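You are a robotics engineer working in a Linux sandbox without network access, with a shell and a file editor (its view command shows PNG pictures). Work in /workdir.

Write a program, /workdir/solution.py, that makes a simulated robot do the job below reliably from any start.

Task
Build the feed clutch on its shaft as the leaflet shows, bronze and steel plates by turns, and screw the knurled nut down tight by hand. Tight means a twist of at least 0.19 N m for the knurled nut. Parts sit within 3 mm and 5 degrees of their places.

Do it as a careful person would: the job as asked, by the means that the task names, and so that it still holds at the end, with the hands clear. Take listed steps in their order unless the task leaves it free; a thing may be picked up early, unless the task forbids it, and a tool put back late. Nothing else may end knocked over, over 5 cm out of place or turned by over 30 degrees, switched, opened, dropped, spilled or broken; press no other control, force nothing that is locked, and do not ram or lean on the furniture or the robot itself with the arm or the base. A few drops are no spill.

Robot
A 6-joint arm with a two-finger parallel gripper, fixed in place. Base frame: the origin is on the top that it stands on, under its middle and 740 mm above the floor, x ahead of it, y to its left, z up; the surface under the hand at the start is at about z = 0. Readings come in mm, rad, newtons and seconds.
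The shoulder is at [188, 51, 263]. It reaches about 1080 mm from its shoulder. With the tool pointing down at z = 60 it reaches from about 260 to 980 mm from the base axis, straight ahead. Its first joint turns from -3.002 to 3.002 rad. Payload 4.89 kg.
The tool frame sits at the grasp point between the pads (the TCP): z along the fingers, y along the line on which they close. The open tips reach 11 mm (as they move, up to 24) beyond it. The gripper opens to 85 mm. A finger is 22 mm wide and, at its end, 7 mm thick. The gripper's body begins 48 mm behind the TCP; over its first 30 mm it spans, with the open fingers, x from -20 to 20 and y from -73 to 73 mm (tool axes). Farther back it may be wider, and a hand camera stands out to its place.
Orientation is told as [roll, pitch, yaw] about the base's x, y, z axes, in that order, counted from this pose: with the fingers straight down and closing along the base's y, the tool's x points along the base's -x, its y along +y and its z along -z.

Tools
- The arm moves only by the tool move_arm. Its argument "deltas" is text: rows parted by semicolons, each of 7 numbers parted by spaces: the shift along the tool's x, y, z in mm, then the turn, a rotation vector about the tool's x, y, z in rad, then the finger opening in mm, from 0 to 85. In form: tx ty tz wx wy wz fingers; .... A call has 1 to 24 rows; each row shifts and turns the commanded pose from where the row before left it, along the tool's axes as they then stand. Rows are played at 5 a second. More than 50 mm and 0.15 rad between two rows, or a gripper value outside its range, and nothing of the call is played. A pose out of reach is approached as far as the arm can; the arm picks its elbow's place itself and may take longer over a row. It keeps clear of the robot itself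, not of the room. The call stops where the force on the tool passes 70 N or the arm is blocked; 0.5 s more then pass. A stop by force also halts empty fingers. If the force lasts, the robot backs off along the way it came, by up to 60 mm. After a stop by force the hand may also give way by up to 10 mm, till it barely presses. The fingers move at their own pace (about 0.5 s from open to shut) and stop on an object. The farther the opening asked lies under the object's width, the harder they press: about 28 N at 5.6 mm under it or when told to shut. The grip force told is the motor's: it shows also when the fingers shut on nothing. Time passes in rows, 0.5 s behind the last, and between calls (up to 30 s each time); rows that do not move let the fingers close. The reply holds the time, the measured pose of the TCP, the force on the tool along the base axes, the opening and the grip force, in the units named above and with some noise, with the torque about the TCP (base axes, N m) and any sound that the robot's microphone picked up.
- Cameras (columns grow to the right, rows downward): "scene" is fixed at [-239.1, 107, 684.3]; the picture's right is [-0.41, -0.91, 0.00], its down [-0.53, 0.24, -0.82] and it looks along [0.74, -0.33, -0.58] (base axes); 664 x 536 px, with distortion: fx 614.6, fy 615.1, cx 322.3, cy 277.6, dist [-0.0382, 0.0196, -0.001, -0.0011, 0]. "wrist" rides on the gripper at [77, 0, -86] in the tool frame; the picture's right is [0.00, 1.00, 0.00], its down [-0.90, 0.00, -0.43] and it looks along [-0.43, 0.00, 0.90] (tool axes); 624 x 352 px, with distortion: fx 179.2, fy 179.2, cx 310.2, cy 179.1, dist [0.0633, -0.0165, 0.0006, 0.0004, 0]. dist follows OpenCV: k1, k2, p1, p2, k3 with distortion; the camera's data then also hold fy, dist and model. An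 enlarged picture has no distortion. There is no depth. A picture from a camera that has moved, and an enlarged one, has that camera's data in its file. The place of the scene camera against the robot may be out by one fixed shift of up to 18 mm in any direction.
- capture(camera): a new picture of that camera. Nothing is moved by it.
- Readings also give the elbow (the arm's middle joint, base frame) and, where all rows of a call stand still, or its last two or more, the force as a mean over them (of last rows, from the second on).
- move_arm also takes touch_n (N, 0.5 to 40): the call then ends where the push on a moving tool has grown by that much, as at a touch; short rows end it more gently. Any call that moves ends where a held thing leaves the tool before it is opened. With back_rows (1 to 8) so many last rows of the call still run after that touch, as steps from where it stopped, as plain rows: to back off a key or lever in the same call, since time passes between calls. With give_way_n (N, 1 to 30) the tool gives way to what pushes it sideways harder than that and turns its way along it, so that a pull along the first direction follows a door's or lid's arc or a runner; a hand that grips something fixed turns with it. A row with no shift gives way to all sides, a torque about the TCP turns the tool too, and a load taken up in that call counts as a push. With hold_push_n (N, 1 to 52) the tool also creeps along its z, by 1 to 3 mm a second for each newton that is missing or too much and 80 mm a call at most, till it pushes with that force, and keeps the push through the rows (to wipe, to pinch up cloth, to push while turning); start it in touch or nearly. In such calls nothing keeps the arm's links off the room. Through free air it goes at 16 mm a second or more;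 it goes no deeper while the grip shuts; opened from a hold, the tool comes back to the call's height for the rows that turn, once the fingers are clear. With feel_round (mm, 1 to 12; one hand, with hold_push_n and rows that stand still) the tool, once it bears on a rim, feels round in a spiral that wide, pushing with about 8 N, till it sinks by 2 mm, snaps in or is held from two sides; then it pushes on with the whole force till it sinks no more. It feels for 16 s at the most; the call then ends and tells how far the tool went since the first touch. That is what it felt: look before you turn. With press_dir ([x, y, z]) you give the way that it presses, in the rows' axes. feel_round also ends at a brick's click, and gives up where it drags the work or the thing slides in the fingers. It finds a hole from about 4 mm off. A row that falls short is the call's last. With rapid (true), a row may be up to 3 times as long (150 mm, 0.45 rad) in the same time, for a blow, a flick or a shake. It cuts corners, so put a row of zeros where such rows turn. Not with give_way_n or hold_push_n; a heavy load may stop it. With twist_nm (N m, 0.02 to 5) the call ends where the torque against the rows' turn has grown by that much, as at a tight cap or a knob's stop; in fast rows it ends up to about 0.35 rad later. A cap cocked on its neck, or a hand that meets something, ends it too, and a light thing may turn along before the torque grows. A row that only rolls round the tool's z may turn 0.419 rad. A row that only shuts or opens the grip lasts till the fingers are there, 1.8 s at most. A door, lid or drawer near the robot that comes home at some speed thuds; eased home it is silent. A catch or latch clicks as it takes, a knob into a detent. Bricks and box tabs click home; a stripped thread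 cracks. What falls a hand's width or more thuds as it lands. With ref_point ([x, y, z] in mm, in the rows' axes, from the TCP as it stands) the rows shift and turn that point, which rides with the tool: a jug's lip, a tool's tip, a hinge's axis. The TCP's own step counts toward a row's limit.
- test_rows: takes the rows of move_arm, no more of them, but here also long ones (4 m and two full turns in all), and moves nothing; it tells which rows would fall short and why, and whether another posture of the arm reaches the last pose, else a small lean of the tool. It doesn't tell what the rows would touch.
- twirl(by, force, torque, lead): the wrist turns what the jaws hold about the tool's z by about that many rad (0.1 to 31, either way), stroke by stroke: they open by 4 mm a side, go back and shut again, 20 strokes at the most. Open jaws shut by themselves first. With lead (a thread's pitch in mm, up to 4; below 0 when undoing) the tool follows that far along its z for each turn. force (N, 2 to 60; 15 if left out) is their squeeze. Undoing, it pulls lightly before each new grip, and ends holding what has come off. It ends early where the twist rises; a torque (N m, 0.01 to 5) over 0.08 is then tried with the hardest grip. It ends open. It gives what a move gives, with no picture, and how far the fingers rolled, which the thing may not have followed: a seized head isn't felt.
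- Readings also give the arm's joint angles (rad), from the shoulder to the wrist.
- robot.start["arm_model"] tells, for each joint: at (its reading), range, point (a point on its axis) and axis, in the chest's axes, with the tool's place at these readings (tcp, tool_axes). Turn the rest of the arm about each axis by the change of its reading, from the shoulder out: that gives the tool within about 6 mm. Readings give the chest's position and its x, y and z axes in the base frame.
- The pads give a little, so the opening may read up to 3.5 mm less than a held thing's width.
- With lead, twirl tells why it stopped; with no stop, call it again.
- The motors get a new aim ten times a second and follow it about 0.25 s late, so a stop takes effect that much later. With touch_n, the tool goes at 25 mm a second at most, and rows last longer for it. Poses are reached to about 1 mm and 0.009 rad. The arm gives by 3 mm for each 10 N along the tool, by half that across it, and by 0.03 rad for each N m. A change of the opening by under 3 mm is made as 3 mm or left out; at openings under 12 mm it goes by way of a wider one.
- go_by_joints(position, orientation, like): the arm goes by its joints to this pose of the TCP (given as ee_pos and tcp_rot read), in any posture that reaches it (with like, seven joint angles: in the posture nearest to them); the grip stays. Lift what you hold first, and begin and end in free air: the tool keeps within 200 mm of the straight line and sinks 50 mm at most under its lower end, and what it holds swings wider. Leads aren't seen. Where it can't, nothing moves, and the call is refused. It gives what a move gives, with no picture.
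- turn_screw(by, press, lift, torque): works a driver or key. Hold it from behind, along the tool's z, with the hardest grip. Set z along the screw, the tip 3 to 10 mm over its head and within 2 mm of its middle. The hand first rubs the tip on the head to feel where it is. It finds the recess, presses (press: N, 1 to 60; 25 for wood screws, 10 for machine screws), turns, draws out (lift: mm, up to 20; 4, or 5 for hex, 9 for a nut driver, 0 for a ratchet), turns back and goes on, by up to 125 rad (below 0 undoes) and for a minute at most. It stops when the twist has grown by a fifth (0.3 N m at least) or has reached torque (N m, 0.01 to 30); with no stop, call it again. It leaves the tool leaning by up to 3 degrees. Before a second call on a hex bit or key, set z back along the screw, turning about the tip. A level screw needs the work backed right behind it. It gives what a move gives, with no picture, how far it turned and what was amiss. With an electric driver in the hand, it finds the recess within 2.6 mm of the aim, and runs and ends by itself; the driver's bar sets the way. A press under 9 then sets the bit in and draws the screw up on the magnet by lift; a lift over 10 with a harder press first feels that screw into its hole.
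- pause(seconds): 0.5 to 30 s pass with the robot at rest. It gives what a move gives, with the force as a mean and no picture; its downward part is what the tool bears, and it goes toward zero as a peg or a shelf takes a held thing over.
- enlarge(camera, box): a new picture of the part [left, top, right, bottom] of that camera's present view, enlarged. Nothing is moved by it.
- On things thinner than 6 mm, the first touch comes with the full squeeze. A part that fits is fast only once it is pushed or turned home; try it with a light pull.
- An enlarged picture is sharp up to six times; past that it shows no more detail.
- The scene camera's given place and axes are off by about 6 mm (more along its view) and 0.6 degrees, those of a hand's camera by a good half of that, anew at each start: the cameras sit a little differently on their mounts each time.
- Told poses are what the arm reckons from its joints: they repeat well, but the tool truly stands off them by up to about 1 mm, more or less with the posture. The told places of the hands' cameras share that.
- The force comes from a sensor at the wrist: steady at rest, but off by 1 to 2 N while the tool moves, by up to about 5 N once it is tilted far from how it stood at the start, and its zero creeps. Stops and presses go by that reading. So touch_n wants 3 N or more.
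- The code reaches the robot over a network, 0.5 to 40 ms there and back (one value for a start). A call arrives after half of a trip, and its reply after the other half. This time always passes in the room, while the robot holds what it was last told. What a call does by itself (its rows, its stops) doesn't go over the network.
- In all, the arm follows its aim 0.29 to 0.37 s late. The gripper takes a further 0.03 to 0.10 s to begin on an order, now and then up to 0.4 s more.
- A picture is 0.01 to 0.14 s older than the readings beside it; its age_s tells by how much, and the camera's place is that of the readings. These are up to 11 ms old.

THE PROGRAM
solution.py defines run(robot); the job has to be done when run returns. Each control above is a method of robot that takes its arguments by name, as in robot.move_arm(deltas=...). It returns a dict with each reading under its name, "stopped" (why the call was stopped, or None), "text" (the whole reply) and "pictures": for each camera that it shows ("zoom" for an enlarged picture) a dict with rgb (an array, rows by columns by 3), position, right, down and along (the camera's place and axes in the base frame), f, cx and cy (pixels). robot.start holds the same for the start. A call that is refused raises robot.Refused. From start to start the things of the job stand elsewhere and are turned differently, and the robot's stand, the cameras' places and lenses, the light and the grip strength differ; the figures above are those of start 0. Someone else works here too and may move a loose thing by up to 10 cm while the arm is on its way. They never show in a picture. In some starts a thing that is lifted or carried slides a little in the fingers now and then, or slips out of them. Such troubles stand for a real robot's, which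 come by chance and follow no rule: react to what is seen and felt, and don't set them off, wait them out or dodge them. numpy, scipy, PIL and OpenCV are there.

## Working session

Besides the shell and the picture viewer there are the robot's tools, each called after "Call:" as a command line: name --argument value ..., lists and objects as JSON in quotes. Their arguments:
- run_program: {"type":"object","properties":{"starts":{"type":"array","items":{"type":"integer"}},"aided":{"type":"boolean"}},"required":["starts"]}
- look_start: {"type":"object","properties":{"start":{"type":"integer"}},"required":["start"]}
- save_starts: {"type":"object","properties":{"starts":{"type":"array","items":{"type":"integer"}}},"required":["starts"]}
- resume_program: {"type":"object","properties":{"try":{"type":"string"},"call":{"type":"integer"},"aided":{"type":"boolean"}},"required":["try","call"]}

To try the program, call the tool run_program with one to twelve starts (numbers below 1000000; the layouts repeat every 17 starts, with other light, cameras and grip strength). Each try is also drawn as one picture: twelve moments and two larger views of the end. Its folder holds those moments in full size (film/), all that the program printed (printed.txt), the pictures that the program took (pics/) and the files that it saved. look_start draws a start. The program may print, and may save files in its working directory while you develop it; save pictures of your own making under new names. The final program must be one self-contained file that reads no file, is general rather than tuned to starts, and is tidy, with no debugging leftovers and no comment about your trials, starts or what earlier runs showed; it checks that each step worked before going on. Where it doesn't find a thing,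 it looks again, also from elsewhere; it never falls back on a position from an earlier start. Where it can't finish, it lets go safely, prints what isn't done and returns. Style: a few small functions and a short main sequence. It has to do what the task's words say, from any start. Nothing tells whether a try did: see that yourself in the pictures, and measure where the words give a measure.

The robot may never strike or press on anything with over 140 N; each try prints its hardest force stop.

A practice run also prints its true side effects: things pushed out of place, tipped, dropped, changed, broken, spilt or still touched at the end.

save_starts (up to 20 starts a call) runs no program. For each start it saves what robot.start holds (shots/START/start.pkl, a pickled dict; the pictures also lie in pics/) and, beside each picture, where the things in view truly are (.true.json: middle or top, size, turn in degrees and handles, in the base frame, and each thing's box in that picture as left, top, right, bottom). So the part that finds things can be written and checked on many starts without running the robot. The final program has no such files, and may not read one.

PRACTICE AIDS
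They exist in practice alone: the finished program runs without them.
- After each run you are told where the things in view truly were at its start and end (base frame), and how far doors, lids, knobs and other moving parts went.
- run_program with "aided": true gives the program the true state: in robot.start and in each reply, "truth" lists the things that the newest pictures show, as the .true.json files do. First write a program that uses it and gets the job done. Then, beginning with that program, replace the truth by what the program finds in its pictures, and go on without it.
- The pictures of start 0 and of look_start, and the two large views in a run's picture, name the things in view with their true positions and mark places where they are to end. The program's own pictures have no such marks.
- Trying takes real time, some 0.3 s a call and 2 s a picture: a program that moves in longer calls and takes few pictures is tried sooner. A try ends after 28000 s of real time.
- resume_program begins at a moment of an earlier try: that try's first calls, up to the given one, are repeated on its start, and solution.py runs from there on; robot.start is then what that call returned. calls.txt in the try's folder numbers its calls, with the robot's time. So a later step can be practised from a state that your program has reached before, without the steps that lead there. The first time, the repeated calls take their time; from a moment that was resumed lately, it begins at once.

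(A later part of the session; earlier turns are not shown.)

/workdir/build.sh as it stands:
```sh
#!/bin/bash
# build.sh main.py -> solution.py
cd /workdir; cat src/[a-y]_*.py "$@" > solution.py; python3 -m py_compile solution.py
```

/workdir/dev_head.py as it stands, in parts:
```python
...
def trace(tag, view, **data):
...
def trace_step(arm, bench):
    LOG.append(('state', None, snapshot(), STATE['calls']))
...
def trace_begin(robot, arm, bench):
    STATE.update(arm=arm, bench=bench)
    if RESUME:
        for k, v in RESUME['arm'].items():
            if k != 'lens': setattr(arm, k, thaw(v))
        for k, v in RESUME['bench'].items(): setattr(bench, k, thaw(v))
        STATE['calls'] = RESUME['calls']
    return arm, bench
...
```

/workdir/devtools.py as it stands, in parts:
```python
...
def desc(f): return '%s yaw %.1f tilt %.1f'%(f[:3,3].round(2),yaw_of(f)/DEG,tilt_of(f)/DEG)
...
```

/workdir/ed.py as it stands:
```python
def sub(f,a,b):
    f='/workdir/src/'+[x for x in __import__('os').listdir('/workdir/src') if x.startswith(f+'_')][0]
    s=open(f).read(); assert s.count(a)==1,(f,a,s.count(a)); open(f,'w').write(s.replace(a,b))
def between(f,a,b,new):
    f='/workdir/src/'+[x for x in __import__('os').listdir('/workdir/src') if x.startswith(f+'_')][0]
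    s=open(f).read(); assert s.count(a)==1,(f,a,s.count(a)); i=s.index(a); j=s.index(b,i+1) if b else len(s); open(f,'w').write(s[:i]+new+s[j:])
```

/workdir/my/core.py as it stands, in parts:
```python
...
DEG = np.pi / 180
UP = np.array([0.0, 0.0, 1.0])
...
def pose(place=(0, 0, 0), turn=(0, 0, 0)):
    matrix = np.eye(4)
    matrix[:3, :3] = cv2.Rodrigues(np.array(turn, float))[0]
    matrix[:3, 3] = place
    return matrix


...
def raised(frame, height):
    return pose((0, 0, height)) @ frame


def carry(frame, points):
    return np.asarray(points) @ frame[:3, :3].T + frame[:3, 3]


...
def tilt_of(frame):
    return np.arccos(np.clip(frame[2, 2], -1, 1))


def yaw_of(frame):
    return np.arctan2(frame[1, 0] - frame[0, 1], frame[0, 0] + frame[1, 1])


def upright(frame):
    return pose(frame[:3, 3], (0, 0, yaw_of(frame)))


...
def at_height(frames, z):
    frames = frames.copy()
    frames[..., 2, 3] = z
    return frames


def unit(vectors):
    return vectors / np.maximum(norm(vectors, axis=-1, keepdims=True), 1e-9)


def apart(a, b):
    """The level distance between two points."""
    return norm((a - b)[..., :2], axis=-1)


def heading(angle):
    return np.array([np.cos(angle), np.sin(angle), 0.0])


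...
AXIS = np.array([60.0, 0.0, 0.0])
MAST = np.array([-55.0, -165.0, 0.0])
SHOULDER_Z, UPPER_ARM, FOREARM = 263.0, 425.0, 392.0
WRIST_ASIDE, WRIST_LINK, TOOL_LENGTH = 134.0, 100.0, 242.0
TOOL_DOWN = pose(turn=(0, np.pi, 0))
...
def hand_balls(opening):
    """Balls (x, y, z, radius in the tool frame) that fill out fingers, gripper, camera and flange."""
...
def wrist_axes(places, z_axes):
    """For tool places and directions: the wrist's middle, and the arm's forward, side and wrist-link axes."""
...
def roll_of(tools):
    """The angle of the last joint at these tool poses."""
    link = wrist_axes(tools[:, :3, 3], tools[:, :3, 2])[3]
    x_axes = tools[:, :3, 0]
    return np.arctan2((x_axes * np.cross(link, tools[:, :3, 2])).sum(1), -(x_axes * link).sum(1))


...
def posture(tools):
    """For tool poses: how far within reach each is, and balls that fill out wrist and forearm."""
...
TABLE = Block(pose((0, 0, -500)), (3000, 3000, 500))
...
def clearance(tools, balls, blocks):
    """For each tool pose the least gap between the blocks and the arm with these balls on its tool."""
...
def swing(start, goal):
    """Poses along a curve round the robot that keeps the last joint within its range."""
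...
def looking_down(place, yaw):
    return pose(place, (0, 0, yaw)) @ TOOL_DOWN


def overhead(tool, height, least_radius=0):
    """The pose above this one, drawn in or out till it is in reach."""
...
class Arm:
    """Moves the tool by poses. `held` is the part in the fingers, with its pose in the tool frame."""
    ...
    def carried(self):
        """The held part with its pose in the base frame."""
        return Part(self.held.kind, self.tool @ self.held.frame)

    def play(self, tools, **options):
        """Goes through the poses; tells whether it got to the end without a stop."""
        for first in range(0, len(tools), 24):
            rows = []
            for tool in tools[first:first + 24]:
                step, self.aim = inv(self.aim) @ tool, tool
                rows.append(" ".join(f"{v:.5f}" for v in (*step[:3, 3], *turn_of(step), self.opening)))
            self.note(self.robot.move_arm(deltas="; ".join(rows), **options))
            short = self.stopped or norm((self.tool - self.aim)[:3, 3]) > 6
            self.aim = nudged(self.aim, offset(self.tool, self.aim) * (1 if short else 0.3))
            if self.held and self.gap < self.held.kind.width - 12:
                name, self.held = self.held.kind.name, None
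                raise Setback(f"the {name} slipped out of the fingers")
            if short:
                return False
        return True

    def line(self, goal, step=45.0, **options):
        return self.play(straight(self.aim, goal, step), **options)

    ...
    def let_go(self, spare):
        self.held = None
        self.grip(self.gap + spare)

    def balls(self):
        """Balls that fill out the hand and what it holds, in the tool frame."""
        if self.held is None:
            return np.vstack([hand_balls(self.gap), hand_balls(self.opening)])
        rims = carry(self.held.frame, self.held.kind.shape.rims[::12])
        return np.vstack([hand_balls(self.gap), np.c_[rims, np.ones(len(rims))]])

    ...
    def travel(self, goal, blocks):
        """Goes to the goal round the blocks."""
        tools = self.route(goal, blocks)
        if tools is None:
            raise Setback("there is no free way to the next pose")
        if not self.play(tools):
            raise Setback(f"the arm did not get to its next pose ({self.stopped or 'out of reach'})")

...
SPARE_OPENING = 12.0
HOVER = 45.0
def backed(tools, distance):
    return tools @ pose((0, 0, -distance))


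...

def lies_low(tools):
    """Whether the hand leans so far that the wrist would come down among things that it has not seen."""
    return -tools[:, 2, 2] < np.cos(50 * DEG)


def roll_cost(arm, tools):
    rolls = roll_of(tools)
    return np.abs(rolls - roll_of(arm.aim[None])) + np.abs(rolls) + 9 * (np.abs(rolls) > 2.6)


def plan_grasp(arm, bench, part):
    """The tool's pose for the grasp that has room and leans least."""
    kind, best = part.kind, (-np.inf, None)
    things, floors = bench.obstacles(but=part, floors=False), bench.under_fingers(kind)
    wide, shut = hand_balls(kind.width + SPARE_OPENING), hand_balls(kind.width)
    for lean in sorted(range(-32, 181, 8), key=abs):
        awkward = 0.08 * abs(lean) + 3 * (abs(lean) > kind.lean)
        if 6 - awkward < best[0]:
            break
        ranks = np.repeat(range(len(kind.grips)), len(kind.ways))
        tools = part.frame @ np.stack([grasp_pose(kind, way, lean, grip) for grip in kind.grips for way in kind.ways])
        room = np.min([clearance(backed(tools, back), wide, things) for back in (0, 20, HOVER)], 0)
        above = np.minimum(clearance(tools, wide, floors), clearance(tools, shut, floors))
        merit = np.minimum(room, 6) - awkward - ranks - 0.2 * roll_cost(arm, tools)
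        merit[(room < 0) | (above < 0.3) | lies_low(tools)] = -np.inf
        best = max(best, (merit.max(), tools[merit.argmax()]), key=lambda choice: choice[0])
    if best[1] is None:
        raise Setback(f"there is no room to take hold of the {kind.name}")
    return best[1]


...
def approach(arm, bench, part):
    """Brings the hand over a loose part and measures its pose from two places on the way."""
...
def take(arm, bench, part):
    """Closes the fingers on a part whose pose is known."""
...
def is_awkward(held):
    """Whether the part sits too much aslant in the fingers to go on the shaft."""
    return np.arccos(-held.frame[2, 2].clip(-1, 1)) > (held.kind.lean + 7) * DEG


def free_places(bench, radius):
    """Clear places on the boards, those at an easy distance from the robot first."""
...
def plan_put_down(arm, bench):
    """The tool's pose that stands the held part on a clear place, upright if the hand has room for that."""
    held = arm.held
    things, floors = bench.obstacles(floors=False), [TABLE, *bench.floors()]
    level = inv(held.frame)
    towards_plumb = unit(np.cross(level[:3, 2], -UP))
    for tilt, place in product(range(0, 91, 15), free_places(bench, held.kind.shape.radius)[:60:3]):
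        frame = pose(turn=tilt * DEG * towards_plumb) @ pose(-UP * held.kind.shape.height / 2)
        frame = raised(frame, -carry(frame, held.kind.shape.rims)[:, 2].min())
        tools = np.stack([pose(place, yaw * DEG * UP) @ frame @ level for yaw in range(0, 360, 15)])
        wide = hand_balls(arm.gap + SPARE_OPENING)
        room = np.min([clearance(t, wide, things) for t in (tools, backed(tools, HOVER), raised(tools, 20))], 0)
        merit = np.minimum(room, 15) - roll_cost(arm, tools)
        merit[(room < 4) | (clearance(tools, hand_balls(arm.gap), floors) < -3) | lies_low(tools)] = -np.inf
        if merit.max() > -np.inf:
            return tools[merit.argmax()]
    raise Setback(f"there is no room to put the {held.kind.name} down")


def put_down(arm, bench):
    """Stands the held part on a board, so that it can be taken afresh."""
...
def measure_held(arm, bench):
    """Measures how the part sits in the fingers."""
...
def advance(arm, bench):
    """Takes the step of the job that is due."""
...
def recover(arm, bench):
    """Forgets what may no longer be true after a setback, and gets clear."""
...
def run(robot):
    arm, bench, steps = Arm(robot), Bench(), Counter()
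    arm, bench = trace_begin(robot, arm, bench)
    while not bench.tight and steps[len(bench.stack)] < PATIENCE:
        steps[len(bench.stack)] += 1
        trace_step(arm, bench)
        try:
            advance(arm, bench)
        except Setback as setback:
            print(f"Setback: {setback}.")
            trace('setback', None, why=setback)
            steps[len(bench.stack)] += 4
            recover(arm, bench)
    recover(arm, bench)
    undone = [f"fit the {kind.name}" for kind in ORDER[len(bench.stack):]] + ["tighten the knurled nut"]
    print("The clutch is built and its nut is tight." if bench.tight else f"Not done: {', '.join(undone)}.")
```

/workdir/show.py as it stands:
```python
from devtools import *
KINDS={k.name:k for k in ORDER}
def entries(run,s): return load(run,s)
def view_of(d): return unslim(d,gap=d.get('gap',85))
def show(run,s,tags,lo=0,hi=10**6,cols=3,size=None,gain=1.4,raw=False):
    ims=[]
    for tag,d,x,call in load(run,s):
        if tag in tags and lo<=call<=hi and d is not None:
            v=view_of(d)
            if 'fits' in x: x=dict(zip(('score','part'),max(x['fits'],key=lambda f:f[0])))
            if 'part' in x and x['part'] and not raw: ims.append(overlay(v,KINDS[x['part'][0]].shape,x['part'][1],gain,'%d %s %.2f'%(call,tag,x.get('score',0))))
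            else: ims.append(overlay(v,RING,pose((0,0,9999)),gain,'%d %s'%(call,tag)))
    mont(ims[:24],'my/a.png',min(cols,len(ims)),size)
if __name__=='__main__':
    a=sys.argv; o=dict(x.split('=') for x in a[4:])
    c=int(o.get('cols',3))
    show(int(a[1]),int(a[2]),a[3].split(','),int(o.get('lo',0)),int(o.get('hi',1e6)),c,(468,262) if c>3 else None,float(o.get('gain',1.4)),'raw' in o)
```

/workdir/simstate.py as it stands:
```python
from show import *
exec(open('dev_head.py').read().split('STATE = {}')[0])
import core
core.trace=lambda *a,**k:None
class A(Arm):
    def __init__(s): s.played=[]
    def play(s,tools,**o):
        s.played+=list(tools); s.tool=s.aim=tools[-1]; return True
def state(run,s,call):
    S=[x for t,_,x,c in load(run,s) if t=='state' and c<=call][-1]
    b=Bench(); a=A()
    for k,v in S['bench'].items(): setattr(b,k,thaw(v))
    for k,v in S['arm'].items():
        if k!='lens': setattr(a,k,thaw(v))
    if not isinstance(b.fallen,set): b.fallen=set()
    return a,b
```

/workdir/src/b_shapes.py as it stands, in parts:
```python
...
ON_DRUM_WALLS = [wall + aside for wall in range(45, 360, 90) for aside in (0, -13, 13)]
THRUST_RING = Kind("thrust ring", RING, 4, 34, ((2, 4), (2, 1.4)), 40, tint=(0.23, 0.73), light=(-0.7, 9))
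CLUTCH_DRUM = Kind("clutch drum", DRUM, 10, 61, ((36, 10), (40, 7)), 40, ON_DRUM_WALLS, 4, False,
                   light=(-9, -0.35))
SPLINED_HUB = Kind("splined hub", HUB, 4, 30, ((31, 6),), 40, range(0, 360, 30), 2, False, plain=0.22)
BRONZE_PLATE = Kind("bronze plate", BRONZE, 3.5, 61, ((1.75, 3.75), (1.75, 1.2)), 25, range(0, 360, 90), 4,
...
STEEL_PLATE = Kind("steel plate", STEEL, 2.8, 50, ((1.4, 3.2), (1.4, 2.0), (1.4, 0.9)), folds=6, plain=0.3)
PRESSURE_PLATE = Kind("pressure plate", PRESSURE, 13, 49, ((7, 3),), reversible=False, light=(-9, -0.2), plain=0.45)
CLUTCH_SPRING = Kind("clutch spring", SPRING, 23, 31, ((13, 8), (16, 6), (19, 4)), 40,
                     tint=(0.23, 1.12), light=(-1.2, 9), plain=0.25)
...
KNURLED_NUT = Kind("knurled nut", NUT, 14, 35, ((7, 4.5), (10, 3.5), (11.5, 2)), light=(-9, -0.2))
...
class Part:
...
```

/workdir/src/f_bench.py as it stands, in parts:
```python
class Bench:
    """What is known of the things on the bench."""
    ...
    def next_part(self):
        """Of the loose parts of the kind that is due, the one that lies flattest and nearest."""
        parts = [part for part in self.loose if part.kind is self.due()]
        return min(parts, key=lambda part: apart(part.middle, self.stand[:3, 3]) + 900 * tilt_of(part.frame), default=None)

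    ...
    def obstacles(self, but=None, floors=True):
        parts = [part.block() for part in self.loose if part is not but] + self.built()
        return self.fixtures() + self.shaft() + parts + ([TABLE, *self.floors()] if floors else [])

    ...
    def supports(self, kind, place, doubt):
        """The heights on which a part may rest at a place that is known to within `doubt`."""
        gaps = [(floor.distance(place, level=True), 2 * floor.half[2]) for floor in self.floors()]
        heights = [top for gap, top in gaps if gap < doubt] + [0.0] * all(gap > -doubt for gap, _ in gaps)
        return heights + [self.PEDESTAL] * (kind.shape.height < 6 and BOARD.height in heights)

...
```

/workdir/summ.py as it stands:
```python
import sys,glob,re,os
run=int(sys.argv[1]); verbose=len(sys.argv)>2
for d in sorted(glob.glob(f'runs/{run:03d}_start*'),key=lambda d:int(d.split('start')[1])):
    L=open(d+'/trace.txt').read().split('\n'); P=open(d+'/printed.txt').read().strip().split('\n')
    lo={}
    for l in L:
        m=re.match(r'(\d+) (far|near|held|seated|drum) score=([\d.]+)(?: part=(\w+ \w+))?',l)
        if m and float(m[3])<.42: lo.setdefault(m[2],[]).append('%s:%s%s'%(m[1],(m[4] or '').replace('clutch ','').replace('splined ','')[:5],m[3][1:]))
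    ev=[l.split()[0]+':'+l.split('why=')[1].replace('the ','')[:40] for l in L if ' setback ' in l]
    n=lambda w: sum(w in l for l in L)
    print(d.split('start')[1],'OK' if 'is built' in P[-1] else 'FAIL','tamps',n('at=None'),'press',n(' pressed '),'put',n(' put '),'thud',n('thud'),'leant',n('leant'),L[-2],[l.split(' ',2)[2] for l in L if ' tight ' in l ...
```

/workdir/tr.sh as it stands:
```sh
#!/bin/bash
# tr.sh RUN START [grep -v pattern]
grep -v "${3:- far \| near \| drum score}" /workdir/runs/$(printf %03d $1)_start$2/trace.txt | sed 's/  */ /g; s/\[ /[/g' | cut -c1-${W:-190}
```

```bash
cd /workdir && python3 summ.py 30; ./tr.sh 30 4 zzz | grep -B4 -A22 "fingers met" | cut -c1-170; W=260 ./tr.sh 30 12 zzz | grep -B3 -A5 "did not come up"
```

```text
4 OK tamps 1 press 1 put 2 thud 0 leant 0 cpu 56 ['twist=0.51 foot=121.78'] ['317:fingers met something on way to clutch s'] {}
7 OK tamps 4 press 33 put 0 thud 0 leant 0 cpu 63 ['twist=0.37 foot=122.21'] ['341:pressure plate has moved'] {'near': '341:press.09'}
9 OK tamps 2 press 19 put 0 thud 1 leant 0 cpu 70 ['twist=0.38 foot=122.02'] ['154:steel plate slipped out of fingers'] {}
11 OK tamps 1 press 12 put 1 thud 0 leant 0 cpu 69 ['twist=0.53 foot=123.00'] ['270:bronze plate slipped out of fingers', '362:pressure plate slipped out of fingers'] {}
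12 OK tamps 4 press 20 put 2 thud 0 leant 0 cpu 68 ['twist=0.36 foot=121.78'] ['241:bronze plate did not come up'] {}
14 OK tamps 2 press 14 put 1 thud 0 leant 0 cpu 56 ['twist=0.36 foot=121.84'] ['275:steel plate slipped out of fingers'] {}
15 OK tamps 0 press 6 put 2 thud 0 leant 0 cpu 47 ['twist=0.48 foot=122.42'] [] {}
16 OK tamps 2 press 18 put 0 thud 1 leant 0 cpu 55 ['twist=0.38 foot=121.85'] ['76:thrust ring slipped out of fingers'] {'drum': '142:.36'}
306 lowered short=0.43 at=[0.11 -0.12 81.63]
310 seated score=0.62 part=pressure plate [521.3 -275.7 80.1] yaw -0.3 tilt 0.2 off=[-0.02 -0.05 -0.62]
312 far score=0.62 part=clutch spring [121.7 -228.4 0. ] yaw 0.8 tilt 0.0
314 near score=0.54 part=clutch spring [122.6 -227.8 0. ] yaw 7.3 tilt 0.0
317 setback why=the fingers met something on the way to the clutch spring
322 survey missing=[]
324 far score=0.65 part=clutch spring [121.7 -228.3 0. ] yaw 2.8 tilt 0.0
326 near score=0.64 part=clutch spring [122.3 -228.2 0. ] yaw 2.4 tilt 0.0
329 gripped gap=31.10 off=[-0.59 0.44 0.16] lean=48.00
330 ! move_arm t=443 F=[-0.2, -0.7, -2.2] gap=31.1 out of reach, approached as far as the arm can: row 1 (row 1: the arm would meet the robot's body; short by 16.0 mm and
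332 put part=clutch spring [676.8 -287.5 14. ] yaw 15.1 tilt 0.1 stop=stopped in row 12: the force on the tool
336 far score=0.80 part=clutch spring [676.4 -287.6 14. ] yaw -2.6 tilt 0.0
338 near score=0.73 part=clutch spring [676.1 -287.5 14. ] yaw -2.5 tilt 0.0
341 gripped gap=31.10 off=[0.18 -0.04 -0.19] lean=0.00
344 held score=0.62 part=clutch spring [521.6 -276.4 143.9] yaw -15.7 tilt 2.3 expected=[520.8 -276. 145.1]
349 lowered short=0.86 at=[-0.28 0.05 95.06]
353 seated score=0.69 part=clutch spring [521. -276. 93.6] yaw 0.7 tilt 0.7 off=[-0.35 -0.33 -0.08]
355 far score=0.77 part=spring collar [347.4 -355.3 24. ] yaw -2.7 tilt 0.0
357 near score=0.76 part=spring collar [346.9 -355.9 24. ] yaw -5.4 tilt 0.0
360 gripped gap=33.20 off=[-0.58 -0.11 -0.27] lean=0.00
363 held score=0.73 part=spring collar [521.8 -276.3 146. ] yaw 13.3 tilt 0.9 expected=[522.6 -275.9 145.5]
365 lowered short=0.59 at=[-0.01 -0.55 117.79]
369 seated score=0.87 part=spring collar [521.2 -276. 117.7] yaw -0.0 tilt 0.6 off=[-0.12 -0.32 0.95]
371 far score=0.83 part=knurled nut [239.1 -475.7 0. ] yaw 3.8 tilt 0.0
373 near score=0.83 part=knurled nut [238.9 -475.9 0. ] yaw 1.9 tilt 0.0
376 gripped gap=34.60 off=[-0.05 -0.25 0.5 ] lean=0.00
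379 held score=0.78 part=knurled nut [521.8 -276.4 145.5] yaw 45.1 tilt 0.2 expected=[521.2 -275.8 145.9]
237 near score=0.77 part=bronze plate [946.6 -263.2 24. ] yaw 13.0 tilt 0.0
240 gripped gap=60.70 off=[0.3 -0.43 -0. ] lean=8.00
241 ! move_arm t=320 F=[1.4, 0.2, -0.4] gap=50.0 stopped in row 1: the held thing left the tool; the commanded pose is now the measured one
241 setback why=the bronze plate did not come up
244 far score=0.77 part=bronze plate [938.4 -173.2 24. ] yaw 79.1 tilt 0.0
246 near score=0.77 part=bronze plate [938.3 -173.6 24. ] yaw 79.0 tilt 0.0
249 gripped gap=60.70 off=[-0.02 -0.09 0.25] lean=0.00
252 held score=0.83 part=bronze plate [569.5 -276. 146.9] yaw 90.1 tilt 0.7 expected=[568.9 -275.7 147.1]
257 lowered short=-0.39 at=[0.3 -0.58 71.01]
```

View /workdir/runs/030_start4/film.png

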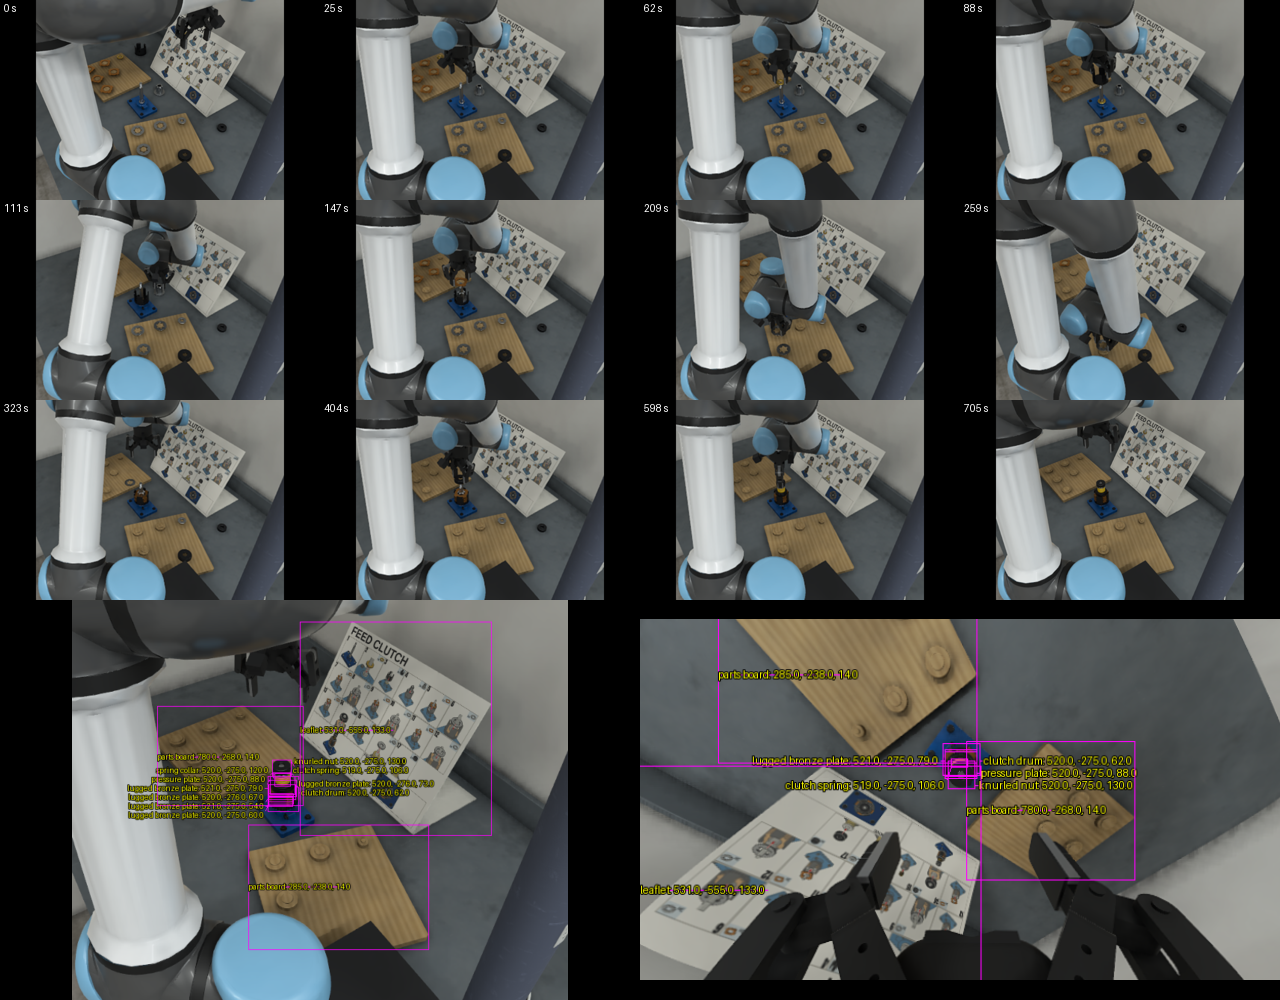

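```bash
cd /workdir && python3 - <<'E'
from ed import *
sub('d','''            short = self.stopped or norm((self.tool - self.aim)[:3, 3]) > 6
''','''            short = self.stopped or norm((self.tool - self.aim)[:3, 3]) > 6
            if "left the tool" in self.stopped:
                self.gap = self.robot.pause(seconds=1)["finger_gap"]
''')
E
cat > t33.py <<'E'
from simstate import *
import sys
def lying(kind,place,tilt,way,z,turn=0):
    f=pose(place,heading(way*DEG)*tilt*DEG)@pose(-UP*kind.shape.height/2,(0,0,turn))
    return raised(f,z-carry(f,kind.shape.rims)[:,2].min())
rng=np.random.default_rng(0)
for kind,tilt in ((PRESSURE_PLATE,179.9),(PRESSURE_PLATE,90),(SPLINED_HUB,105),(CLUTCH_DRUM,90),(CLUTCH_DRUM,179.9),(CLUTCH_SPRING,90),(KNURLED_NUT,90)):
    res=[]
    for s in (4,7,9,11,12,14,15,16):
        a,b=state(30,s,72); a.held=None
        p=[p for p in b.loose if p.kind is kind][0]
        z=max(b.supports(kind,p.middle,1))
        if z>20: z=14
        p.frame=lying(kind,p.middle,tilt,rng.uniform(0,360),z)
        out=''
        try:
            for i in range(4):
                g=plan_grasp(a,b,p); a.tool=a.aim=g; a.gap=kind.width
                a.held=Part(kind,inv(g)@p.frame); lean=np.arccos(-a.held.frame[2,2].clip(-1,1))/DEG
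                out+='g%.0f'%lean; b.loose.remove(p)
                if not is_awkward(a.held): out+='!'; break
                t=plan_put_down(a,b); a.tool=a.aim=t; p=a.carried(); out+='p%.0f'%(tilt_of(p.frame)/DEG)
                if tilt_of(p.frame)<55*DEG: p.frame=at_height(upright(p.frame),14)
                b.loose.append(p); a.held=None
        except Setback as e: out+=' X'
        res.append(out)
    print(kind.name,tilt,res)
E
python3 t33.py
```

```text
pressure plate 179.9 ['g168 X', 'g168 X', 'g168 X', 'g168 X', 'g168 X', 'g168 X', 'g168 X', 'g168 X']
pressure plate 90 ['g72p30g0!', 'g56p15g0!', 'g56p15g0!', 'g56p15g0!', 'g64p15g0!', 'g48p0g0!', 'g64p15g0!', 'g48p0g0!']
splined hub 105 ['g80p30g0!', 'g64p15g0!', ' X', ' X', 'g96p60g24!', 'g112p75g32!', 'g64p15g0!', 'g96p60g16!']
clutch drum 90 ['g48p0g0!', 'g48p0g0!', 'g80p30g0!', 'g56p15g0!', 'g48p0g0!', 'g48p0g0!', 'g48p0g0!', 'g48p0g0!']
clutch drum 179.9 [' X', 'g176 X', ' X', 'g176 X', 'g176 X', 'g176 X', 'g176 X', 'g176 X']
clutch spring 90 [' X', 'g48p0g0!', 'g88p45g0!', 'g48p0g0!', 'g72p30g0!', 'g56p15g0!', ' X', 'g48p0g0!']
knurled nut 90 ['g80p30g0!', 'g48p15g0!', 'g48p15g0!', 'g72p30g0!', 'g72p30g0!', 'g64p15g0!', 'g48p15g0!', 'g64p15g0!']
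```

```bash
cd /workdir && python3 - <<'E'
from ed import *
between('h','def lies_low(','def roll_cost','''def lies_low(tools):
    """Whether hand or wrist would come down among things that the camera has not seen."""
    return (-tools[:, 2, 2] < np.cos(66 * DEG)) | (posture(tools)[1][..., 2].min(1) < 100)


''')
sub('h','for lean in sorted(range(-32, 181, 8), key=abs):','for lean in sorted([*range(-32, 181, 8), *range(-48, -180, -8)], key=abs):')
sub('h','product(range(0, 91, 15), free_places','product((0, 15, 30, 45, 60, 68, 90), free_places')
sub('b','((36, 10), (40, 7)), 40, ON_DRUM_WALLS, 4, False,\n                   light','((36, 10), (40, 7), (30, 3)), 40, ON_DRUM_WALLS, 4, False,\n                   light')
sub('b','49, ((7, 3),), reversible=False, light=(-9, -0.2), plain=0.45)','49, ((7, 3), (0, 4.5)), reversible=False,\n                      light=(-9, -0.2), plain=0.45)')
sub('b','30, ((31, 6),), 40,','30, ((31, 6), (22, 4)), 40,')
E
sed -i 's/out+=.g%.0f.%lean/out+="g%.0f"%lean+"(%.0f)"%(np.arccos(-g[2,2])\/DEG)/' t33.py; time python3 t33.py
```

```text
pressure plate 179.9 ['g120(60)p60g8(52)p0g0(0)!', 'g120(60)p60g8(53)p0g0(0)!', 'g120(60)p60g8(52)p0g0(0)!', 'g120(60)p60g8(53)!', 'g120(60)p60g8(52)!', 'g120(60)p60g8(52)p0g0(0)!', 'g128(52)p68g8(60)!', 'g120(60)p60g8(52)p0g0(0)!']
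pressure plate 90 ['g72(34)p15g0(0)!', 'g32(61)p0g0(0)!', 'g48(43)p0g0(0)!', 'g32(59)p0g0(0)!', 'g64(35)p15g0(0)!', 'g48(42)p0g0(0)!', 'g64(34)p15g0(0)!', 'g32(60)p0g0(0)!']
splined hub 105 ['g56(52)p0g0(0)!', 'g64(44)p0g0(0)!', 'g120(19)p60g24(40)!', 'g120(33)p60g16(47)!', 'g80(32)p15g0(0)!', 'g104(15)p45g0(0)!', 'g48(57)p0g0(0)!', 'g96(11)p45g0(0)!']
clutch drum 90 ['g40(50)!', 'g32(59)!', 'g80(34)p15g0(0)!', 'g48(55)p0g0(0)!', 'g40(51)!', 'g40(50)!', 'g32(59)!', 'g32(58)!']
clutch drum 179.9 ['g136(44)p90g48(44)p0g0(0)!', 'g120(60)p60g48(61)p0g0(0)!', 'g144(36)p90g40(50)!', 'g128(52)p68g16(52)!', 'g120(60)p60g40(22)!', 'g128(52)p68g16(52)!', 'g120(60)p60g0(60)!', 'g128(52)p68g8(60)!']
clutch spring 90 [' X', 'g32(58)!', 'g88(11)p30g0(0)!', 'g32(58)!', 'g72(30)p15g0(0)!', 'g48(42)p0g0(0)!', ' X', 'g48(42)p0g0(0)!']
knurled nut 90 ['g64(30)p15g0(0)!', 'g32(59)p0g0(0)!', 'g32(59)p0g0(0)!', 'g72(18)p30g0(0)!', 'g72(24)p30g0(0)!', 'g64(35)p15g0(0)!', 'g32(59)p0g0(0)!', 'g48(43)p15g0(0)!']
real	0m50.568s
user	0m50.363s
sys	0m0.345s
```

```bash
cd /workdir && python3 - <<'E'
from ed import *
sub('h','''        merit = np.minimum(room, 6) - awkward - ranks - 0.2 * roll_cost(arm, tools)
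''','''        merit = np.minimum(room, 6) - awkward - ranks - 0.2 * roll_cost(arm, tools) - (tools[:, 2, 2] > -0.62)
''')
E
cat > m_x.py <<'E'


def spoil(arm, bench, kind, tilt):
    """Leaves the part at this true tilt."""
    part = bench.next_part()
    approach(arm, bench, part)
    flip = pose(UP * kind.shape.height, (np.pi, 0, 0))
    grips = kind.grips
    if kind is CLUTCH_DRUM: kind.grips = ((17, 3),)
    if kind is SPLINED_HUB: kind.grips = ((11, 4),)
    part.frame = part.frame @ flip
    take(arm, bench, part)
    kind.grips = grips
    bench.loose.remove(part)
    arm.line(raised(arm.aim, 25))
    held = arm.held
    things, floors = bench.obstacles(floors=False), [TABLE, *bench.floors()]
    level = inv(held.frame); axis = unit(np.cross(level[:3, 2], -UP)); goal = None
    for place in free_places(bench, 40)[:60:3]:
        frame = pose(turn=(180 - tilt) * DEG * axis) @ pose(-UP * kind.shape.height / 2)
        frame = raised(frame, -carry(frame, kind.shape.rims)[:, 2].min())
        tools = np.stack([pose(place, yaw * DEG * UP) @ frame @ level for yaw in range(0, 360, 15)])
        room = np.min([clearance(t, hand_balls(arm.gap + 12), things) for t in (tools, backed(tools, HOVER), raised(tools, 20))], 0)
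        merit = np.minimum(room, 15) - roll_cost(arm, tools)
        merit[(room < 4) | (clearance(tools, hand_balls(arm.gap), floors) < -3) | (posture(tools)[1][..., 2].min(1) < 80)] = -np.inf
        if merit.max() > -np.inf: goal = tools[merit.argmax()]; break
    arm.travel(raised(goal, 20), bench.obstacles())
    arm.line(raised(goal, -15), step=2, touch_n=4)
    arm.let_go(SPARE_OPENING)
    arm.line(backed(arm.aim, HOVER))
    trace('spoiled', None, kind=kind.name, tilt=tilt)
    recover(arm, bench)


def experiment(robot):
    arm, bench = Arm(robot), Bench()
    arm, bench = trace_begin(robot, arm, bench)
    while not bench.loose:
        trace_step(arm, bench); advance(arm, bench)
    for kind, tilt in CASES:
        bench.due = lambda: kind
        try:
            spoil(arm, bench, kind, tilt)
        except Exception as e:
            print('spoil failed', kind.name, repr(e)[:80]); recover(arm, bench); continue
        for i in range(14):
            due = bench.__dict__.pop('due'); trace_step(arm, bench); bench.due = due
            try:
                if arm.held and not is_awkward(arm.held):
                    arm.line(raised(arm.aim, 40)); measure_held(arm, bench)
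                    if not is_awkward(arm.held):
                        put_down(arm, bench); print('righted', kind.name, tilt, i); break
                bench.unchecked = False
                advance(arm, bench)
            except Setback as setback:
                print(f"Setback: {setback}."); trace('setback', None, why=setback); recover(arm, bench)
        else:
            print('NOT righted', kind.name)
    recover(arm, bench)
    del bench.due
CASES = [(PRESSURE_PLATE, 122), (SPLINED_HUB, 100), (CLUTCH_DRUM, 125), (CLUTCH_SPRING, 90), (KNURLED_NUT, 90)]
E
./build.sh dev_head.py m_x.py
```

```text
(no output)
```

Call:
run_program --starts '[16,7]'

```text
start 16: the program ran to its end; ended at 391 s after 282 calls; force stops 0; side effects: clutch nut is still touched; picture: runs/031_start16/film.png
truly, at the start (base frame, mm): thrust ring middle [902.0, -395.0, 26.0], turned 174.0 degrees; clutch drum middle [602.0, -407.0, 24.0], turned 9.0 degrees; splined hub middle [837.0, -537.0, 21.0], turned -123.0 degrees; lugged bronze plate middle [919.0, -215.0, 26.0], turned 158.0 degrees; splined steel plate middle [439.0, -233.0, 26.0], turned -161.0 degrees; lugged bronze plate middle [828.0, -207.0, 26.0], turned 166.0 degrees; splined steel plate middle [348.0, -237.0, 26.0], turned -127.0 degrees; lugged bronze plate middle [736.0, -198.0, 26.0], turned 174.0 degrees; splined steel plate middle [256.0, -240.0, 26.0], turned -93.0 degrees; lugged bronze plate middle [911.0, -305.0, 26.0], turned -178.0 degrees; splined steel plate middle [443.0, -323.0, 26.0], turned -59.0 degrees; lugged bronze plate middle [819.0, -296.0, 26.0], turned -170.0 degrees; pressure plate middle [282.0, -353.0, 21.0], turned -22.0 degrees; clutch spring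 middle [265.0, -515.0, 12.0], turned 97.0 degrees; spring collar middle [446.0, -413.0, 27.0], turned -178.0 degrees; knurled nut middle [362.0, -437.0, 21.0], turned -36.0 degrees
truly, at the end (base frame, mm): thrust ring middle [902.0, -395.0, 26.0], turned 174.0 degrees; clutch drum middle [708.0, -342.0, 38.0], turned 0.0 degrees; splined hub middle [837.0, -537.0, 21.0], turned -123.0 degrees; lugged bronze plate middle [919.0, -215.0, 26.0], turned 158.0 degrees; splined steel plate middle [439.0, -233.0, 26.0], turned -161.0 degrees; lugged bronze plate middle [828.0, -207.0, 26.0], turned 166.0 degrees; splined steel plate middle [348.0, -237.0, 26.0], turned -127.0 degrees; lugged bronze plate middle [735.0, -196.0, 26.0], turned -180.0 degrees; splined steel plate middle [256.0, -240.0, 26.0], turned -93.0 degrees; lugged bronze plate middle [911.0, -305.0, 26.0], turned -178.0 degrees; splined steel plate middle [443.0, -323.0, 26.0], turned -59.0 degrees; lugged bronze plate middle [819.0, -296.0, 26.0], turned -170.0 degrees; pressure plate middle [253.0, -421.0, 21.0], turned 141.0 degrees; clutch spring middle [268.0, -516.0, 12.0], turned 100.0 degrees; spring collar middle [446.0, -413.0, 27.0], turned -178.0 degrees; knurled nut middle [361.0, -437.0, 45.0], turned -36.0 degrees
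spoil failed pressure plate ValueError('matmul: Input operand 1 does not have enough dimensions (has 0, gufu
Setback while getting clear: there is no free way to the next pose.
spoil failed splined hub Setback('there is no free way to the next pose')
Setback while getting clear: there is no free way to the next pose.
Setback: the clutch drum has moved.
Setback: the clutch drum has moved.
Setback: the clutch drum is nowhere to be seen.
Setback: the clutch drum has moved.
righted clutch drum 125 9
spoil failed clutch spring ValueError('matmul: Input operand 1 does not have enough dimensions (has 0, gufu
Setback while getting clear: there is no room to put the clutch spring down.
spoil failed knurled nut ValueError('matmul: Input operand 1 does not have enough dimensions (has 0, gufu
Setback while getting clear: there is no room to put the knurled nut down.
Setback while getting clear: there is no room to put the knurled nut down.

start 7: the program ran to its end; ended at 207 s after 116 calls; force stops 0; side effects: clutch nut is still touched; picture: runs/031_start7/film.png
truly, at the start (base frame, mm): thrust ring middle [964.0, -347.0, 26.0], turned -165.0 degrees; clutch drum middle [602.0, -199.0, 24.0], turned -38.0 degrees; splined hub middle [767.0, -401.0, 35.0], turned -131.0 degrees; lugged bronze plate middle [918.0, -173.0, 26.0], turned 179.0 degrees; splined steel plate middle [391.0, -266.0, 26.0], turned -165.0 degrees; lugged bronze plate middle [829.0, -196.0, 26.0], turned -173.0 degrees; splined steel plate middle [299.0, -263.0, 26.0], turned -131.0 degrees; lugged bronze plate middle [740.0, -220.0, 26.0], turned -165.0 degrees; splined steel plate middle [207.0, -259.0, 26.0], turned -97.0 degrees; lugged bronze plate middle [941.0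, -260.0, 26.0], turned -157.0 degrees; splined steel plate middle [387.0, -356.0, 26.0], turned -63.0 degrees; lugged bronze plate middle [852.0, -283.0, 26.0], turned -149.0 degrees; pressure plate middle [286.0, -445.0, 21.0], turned -12.0 degrees; clutch spring middle [426.0, -174.0, 12.0], turned 58.0 degrees; spring collar middle [384.0, -446.0, 27.0], turned 178.0 degrees; knurled nut middle [324.0, -526.0, 7.0], turned 79.0 degrees
truly, at the end (base frame, mm): thrust ring middle [964.0, -347.0, 26.0], turned -165.0 degrees; clutch drum middle [250.0, -461.0, 44.0], turned -61.0 degrees; splined hub middle [257.0, -393.0, 33.0], turned 107.0 degrees; lugged bronze plate middle [918.0, -173.0, 26.0], turned 179.0 degrees; splined steel plate middle [391.0, -266.0, 26.0], turned -165.0 degrees; lugged bronze plate middle [829.0, -196.0, 26.0], turned -173.0 degrees; splined steel plate middle [299.0, -263.0, 26.0], turned -131.0 degrees; lugged bronze plate middle [740.0, -220.0, 26.0], turned -165.0 degrees; splined steel plate middle [207.0, -259.0, 26.0], turned -97.0 degrees; lugged bronze plate middle [941.0, -260.0, 26.0], turned -157.0 degrees; splined steel plate middle [387.0, -356.0, 26.0], turned -63.0 degrees; lugged bronze plate middle [852.0, -283.0, 26.0], turned -149.0 degrees; pressure plate middle [308.0, -348.0, 21.0], turned -9.0 degrees; clutch spring middle [415.0, -167.0, 12.0], turned 58.0 degrees; spring collar middle [384.0, -446.0, 27.0], turned 178.0 degrees; knurled nut middle [324.0, -526.0, 32.0], turned 79.0 degrees
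 to the next pose.
Setback while getting clear: there is no free way to the next pose.
Setback: there is no free way to the next pose.
Setback while getting clear: there is no free way to the next pose.
Setback: there is no free way to the next pose.
Setback while getting clear: there is no free way to the next pose.
NOT righted splined hub
Setback while getting clear: there is no free way to the next pose.
Setback: there is no free way to the next pose.
Setback while getting clear: there is no free way to the next pose.
Setback: there is no free way to the next pose.
Setback while getting clear: there is no free way to the next pose.
Setback: there is no free way to the next pose.
Setback while getting clear: there is no free way to the next pose.
Setback: there is no free way to the next pose.
Setback while getting clear: there is no free way to the next pose.
Setback: there is no free way to the next pose.
Setback while getting clear: there is no free way to the next pose.
Setback: there is no free way to the next pose.
Setback while getting clear: there is no free way to the next pose.
Setback: there is no free way to the next pose.
Setback while getting clear: there is no free way to the next pose.
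Setback: there is no free way to the next pose.
Setback while getting clear: there is no free way to the next pose.
Setback: there is no free way to the next pose.
Setback while getting clear: there is no free way to the next pose.
Setback: there is no free way to the next pose.
Setback while getting clear: there is no free way to the next pose.
Setback: there is no free way to the next pose.
Setback while getting clear: there is no free way to the next pose.
Setback: there is no free way to the next pose.
Setback while getting clear: there is no free way to the next pose.
Setback: there is no free way to the next pose.
Setback while getting clear: there is no free way to the next pose.
Setback: there is no free way to the next pose.
Setback while getting clear: there is no free way to the next pose.
NOT righted clutch drum
spoil failed clutch spring ValueError('matmul: Input operand 1 does not have enough dimensions (has 0, gufu
Setback while getting clear: there is no room to put the clutch spring down.
spoil failed knurled nut ValueError('matmul: Input operand 1 does not have enough dimensions (has 0, gufu
Setback while getting clear: there is no room to put the knurled nut down.
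Setback while getting clear: there is no room to put the knurled nut down.
```

```bash
cd /workdir && ./tr.sh 31 16 zzz | grep -v "^1[0-9] \|furniture" | cut -c1-150 | head -60; echo; ./tr.sh 31 7 zzz | cut -c1-150 | uniq -f1 | head -30
```

```text
65 survey missing=[]
67 far score=0.68 part=pressure plate [281.9 -353.3 14. ] yaw 1.6 tilt 0.0
69 near score=0.67 part=pressure plate [281.5 -353.2 14. ] yaw -0.7 tilt 0.0
72 gripped gap=49.60 off=[-0.06 0.21 0.53] lean=120.00
76 put part=pressure plate [260.8 -416.3 33.5] yaw 120.3 tilt 59.5 stop=stopped in row 13: the force on the tool
80 far score=0.53 part=clutch drum [602. -407.8 0. ] yaw 8.4 tilt 0.0
82 near score=0.53 part=clutch drum [601.8 -407.6 0. ] yaw 8.4 tilt 0.0
85 gripped gap=61.60 off=[0.41 -0.17 -0.02] lean=120.00
91 spoiled kind=clutch drum tilt=125
112 survey missing=[]
114 far score=0.33 part=clutch drum [762.2 -236.7 23.4] yaw 23.2 tilt 19.7
116 near score=0.21 part=clutch drum [770.5 -238.2 14. ] yaw 22.6 tilt 0.0
116 setback why=the clutch drum has moved
130 survey missing=[]
132 far score=0.47 part=clutch drum [768. -236.5 20.7] yaw 23.2 tilt 13.9
134 near score=0.22 part=clutch drum [771.3 -238.2 14. ] yaw 23.0 tilt 0.0
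134 setback why=the clutch drum has moved
178 survey missing=['clutch drum']
178 setback why=the clutch drum is nowhere to be seen
235 survey missing=[]
237 far score=0.31 part=clutch drum [786.5 -223. 60.9] yaw 7.9 tilt 113.2
239 near score=0.20 part=clutch drum [769.2 -237. 14. ] yaw 24.7 tilt 0.0
239 setback why=the clutch drum has moved
252 survey missing=[]
254 far score=0.61 part=clutch drum [767.6 -236.3 20.6] yaw 23.4 tilt 13.7
256 near score=0.58 part=clutch drum [767.7 -236.6 20.6] yaw 23.8 tilt 13.7
259 gripped gap=61.60 off=[-0.08 0.08 0.69] lean=0.00
262 held score=0.44 part=clutch drum [769. -236.8 85.2] yaw 23.8 tilt 13.0 expected=[768.1 -237. 85.7]
264 put part=clutch drum [708.2 -342.5 13.7] yaw 0.1 tilt 0.1 stop=stopped in row 14: the force on the tool
268 far score=0.80 part=clutch spring [264.9 -515.6 0. ] yaw 6.0 tilt 0.0
270 near score=0.73 part=clutch spring [264.3 -515.1 0. ] yaw 3.2 tilt 0.0
273 gripped gap=32.00 off=[0.69 0.21 0.44] lean=168.00
276 far score=0.90 part=knurled nut [362.2 -437.8 14. ] yaw 1.8 tilt 0.0
278 near score=0.89 part=knurled nut [361.4 -437.6 14. ] yaw -3.8 tilt 0.0
281 gripped gap=34.70 off=[0.28 -0.03 0.61] lean=168.00
cpu 159

18 furniture boards=[(0.72, array([849.57, -281.5 ])), (0.69, array([297.57, -349.5 ]))] sheets=[(0.71, array([689.57, -513.5 ]), 180)]
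69 survey missing=[]
71 far score=0.73 part=pressure plate [285.4 -443.9 14. ] yaw 4.3 tilt 0.0
73 near score=0.00 part=pressure plate [307. -465. 14.] yaw 2.0 tilt 0.0
76 far score=0.60 part=splined hub [766. -400.9 14. ] yaw 47.8 tilt 0.0
78 near score=0.59 part=splined hub [765.9 -400.3 14. ] yaw 49.4 tilt 0.0
81 gripped gap=30.00 off=[0.36 0.27 -0.3 ] lean=136.00
87 spoiled kind=splined hub tilt=100
87 setback why=there is no free way to the next pose
89 far score=0.57 part=clutch drum [601.5 -199.1 0. ] yaw 51.9 tilt 0.0
91 near score=0.56 part=clutch drum [601.4 -199.2 0. ] yaw 51.6 tilt 0.0
94 gripped gap=61.40 off=[0.23 -0.16 -0.42] lean=120.00
100 spoiled kind=clutch drum tilt=125
100 setback why=there is no free way to the next pose
102 far score=0.67 part=clutch spring [425.9 -174. 0. ] yaw 4.7 tilt 0.0
104 near score=0.67 part=clutch spring [425.9 -174. 0. ] yaw -1.9 tilt 0.0
107 gripped gap=31.80 off=[-0.07 0.14 0.44] lean=168.00
110 far score=0.79 part=knurled nut [323.3 -526.1 0. ] yaw -0.2 tilt 0.0
112 near score=0.80 part=knurled nut [323.5 -525.9 0. ] yaw 0.6 tilt 0.0
115 gripped gap=35.90 off=[0.34 -0.39 0.21] lean=168.00
cpu 232
```

```bash
cd /workdir && cat > t34.py <<'E'
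from simstate import *
a,b=state(31,7,87)
print(desc(a.aim),a.aim[:3,2],a.gap,a.opening,posture(a.aim[None])[0],roll_of(a.aim[None]),posture(a.tool[None])[0])
goal=looking_down(a.tool[:3,3]*(1,1,0)+300*UP,yaw_of(a.tool@TOOL_DOWN))
a.opening=85
blocks=b.obstacles(); balls=a.balls()
print([round(float(clearance(a.aim[None],balls,[k])[0])) for k in blocks])
def parts(tools):
    wrist, forward, side, link = wrist_axes(tools[:, :3, 3], tools[:, :3, 2])
    knee = wrist - WRIST_LINK * link
    out, up = ((knee - AXIS) * forward).sum(1), knee[:, 2] - SHOULDER_Z
    span = np.hypot(out, up); c=posture(tools)[1][...,:3]
    return np.c_[UPPER_ARM + FOREARM - 4 - span, span - 155, out - 110, apart(c, MAST).min(1) - 92, 200 * (3.0 - np.abs(roll_of(tools))),200 * (0.85 - np.abs((side * tools[:, :3, 2]).sum(1)))]
print(parts(np.stack([a.aim,goal])))
for h in (120,260):
    cs=[a.aim,overhead(a.aim,h,0),overhead(goal,h,0),goal]
    T=np.array([t for p,q in zip(cs,cs[1:]) for t in swing(p,q)])
    print(h,clearance(T,balls,blocks).round(0)); print(parts(T).min(0))
E
python3 t34.py
```

```text
[ 203.63 -480.19   70.85] yaw -135.1 tilt 123.9 [ 0.59  0.59 -0.56] 42.5 85.0 [34.28] [0.34] [34.03]
[222, 272, 230, 258, 48, 163, 188, 141, 241, 177, 617, 629, 539, 721, 719, 708, 347, 358, 307, 336, 396, 418, 77, 158, 183, 135, 236, 336, 171, 427, 611, 623, 533, 715, 713, 702, 50, 504, 36, 301]
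[[267.44 390.56 435.15  34.28 531.48  80.37]
 [339.12 318.88 273.05  27.83 439.42 170.  ]]
120 [  48.   48. -102. -108. -101.  115.  138.  161.  182.  186.  186.]
[263.34 318.88 273.05  -8.07 439.42  80.37]
260 [  36.   25.   13.    2.  -10. -100. -103.   58.   86.  116.  146.  175.  186.  186.]
[174.66 318.88 273.05  -2.63 439.42  74.35]
```

```bash
cd /workdir && python3 show.py 31 16 far,near lo=110 hi=257 cols=4
```

```text
(no output)
```

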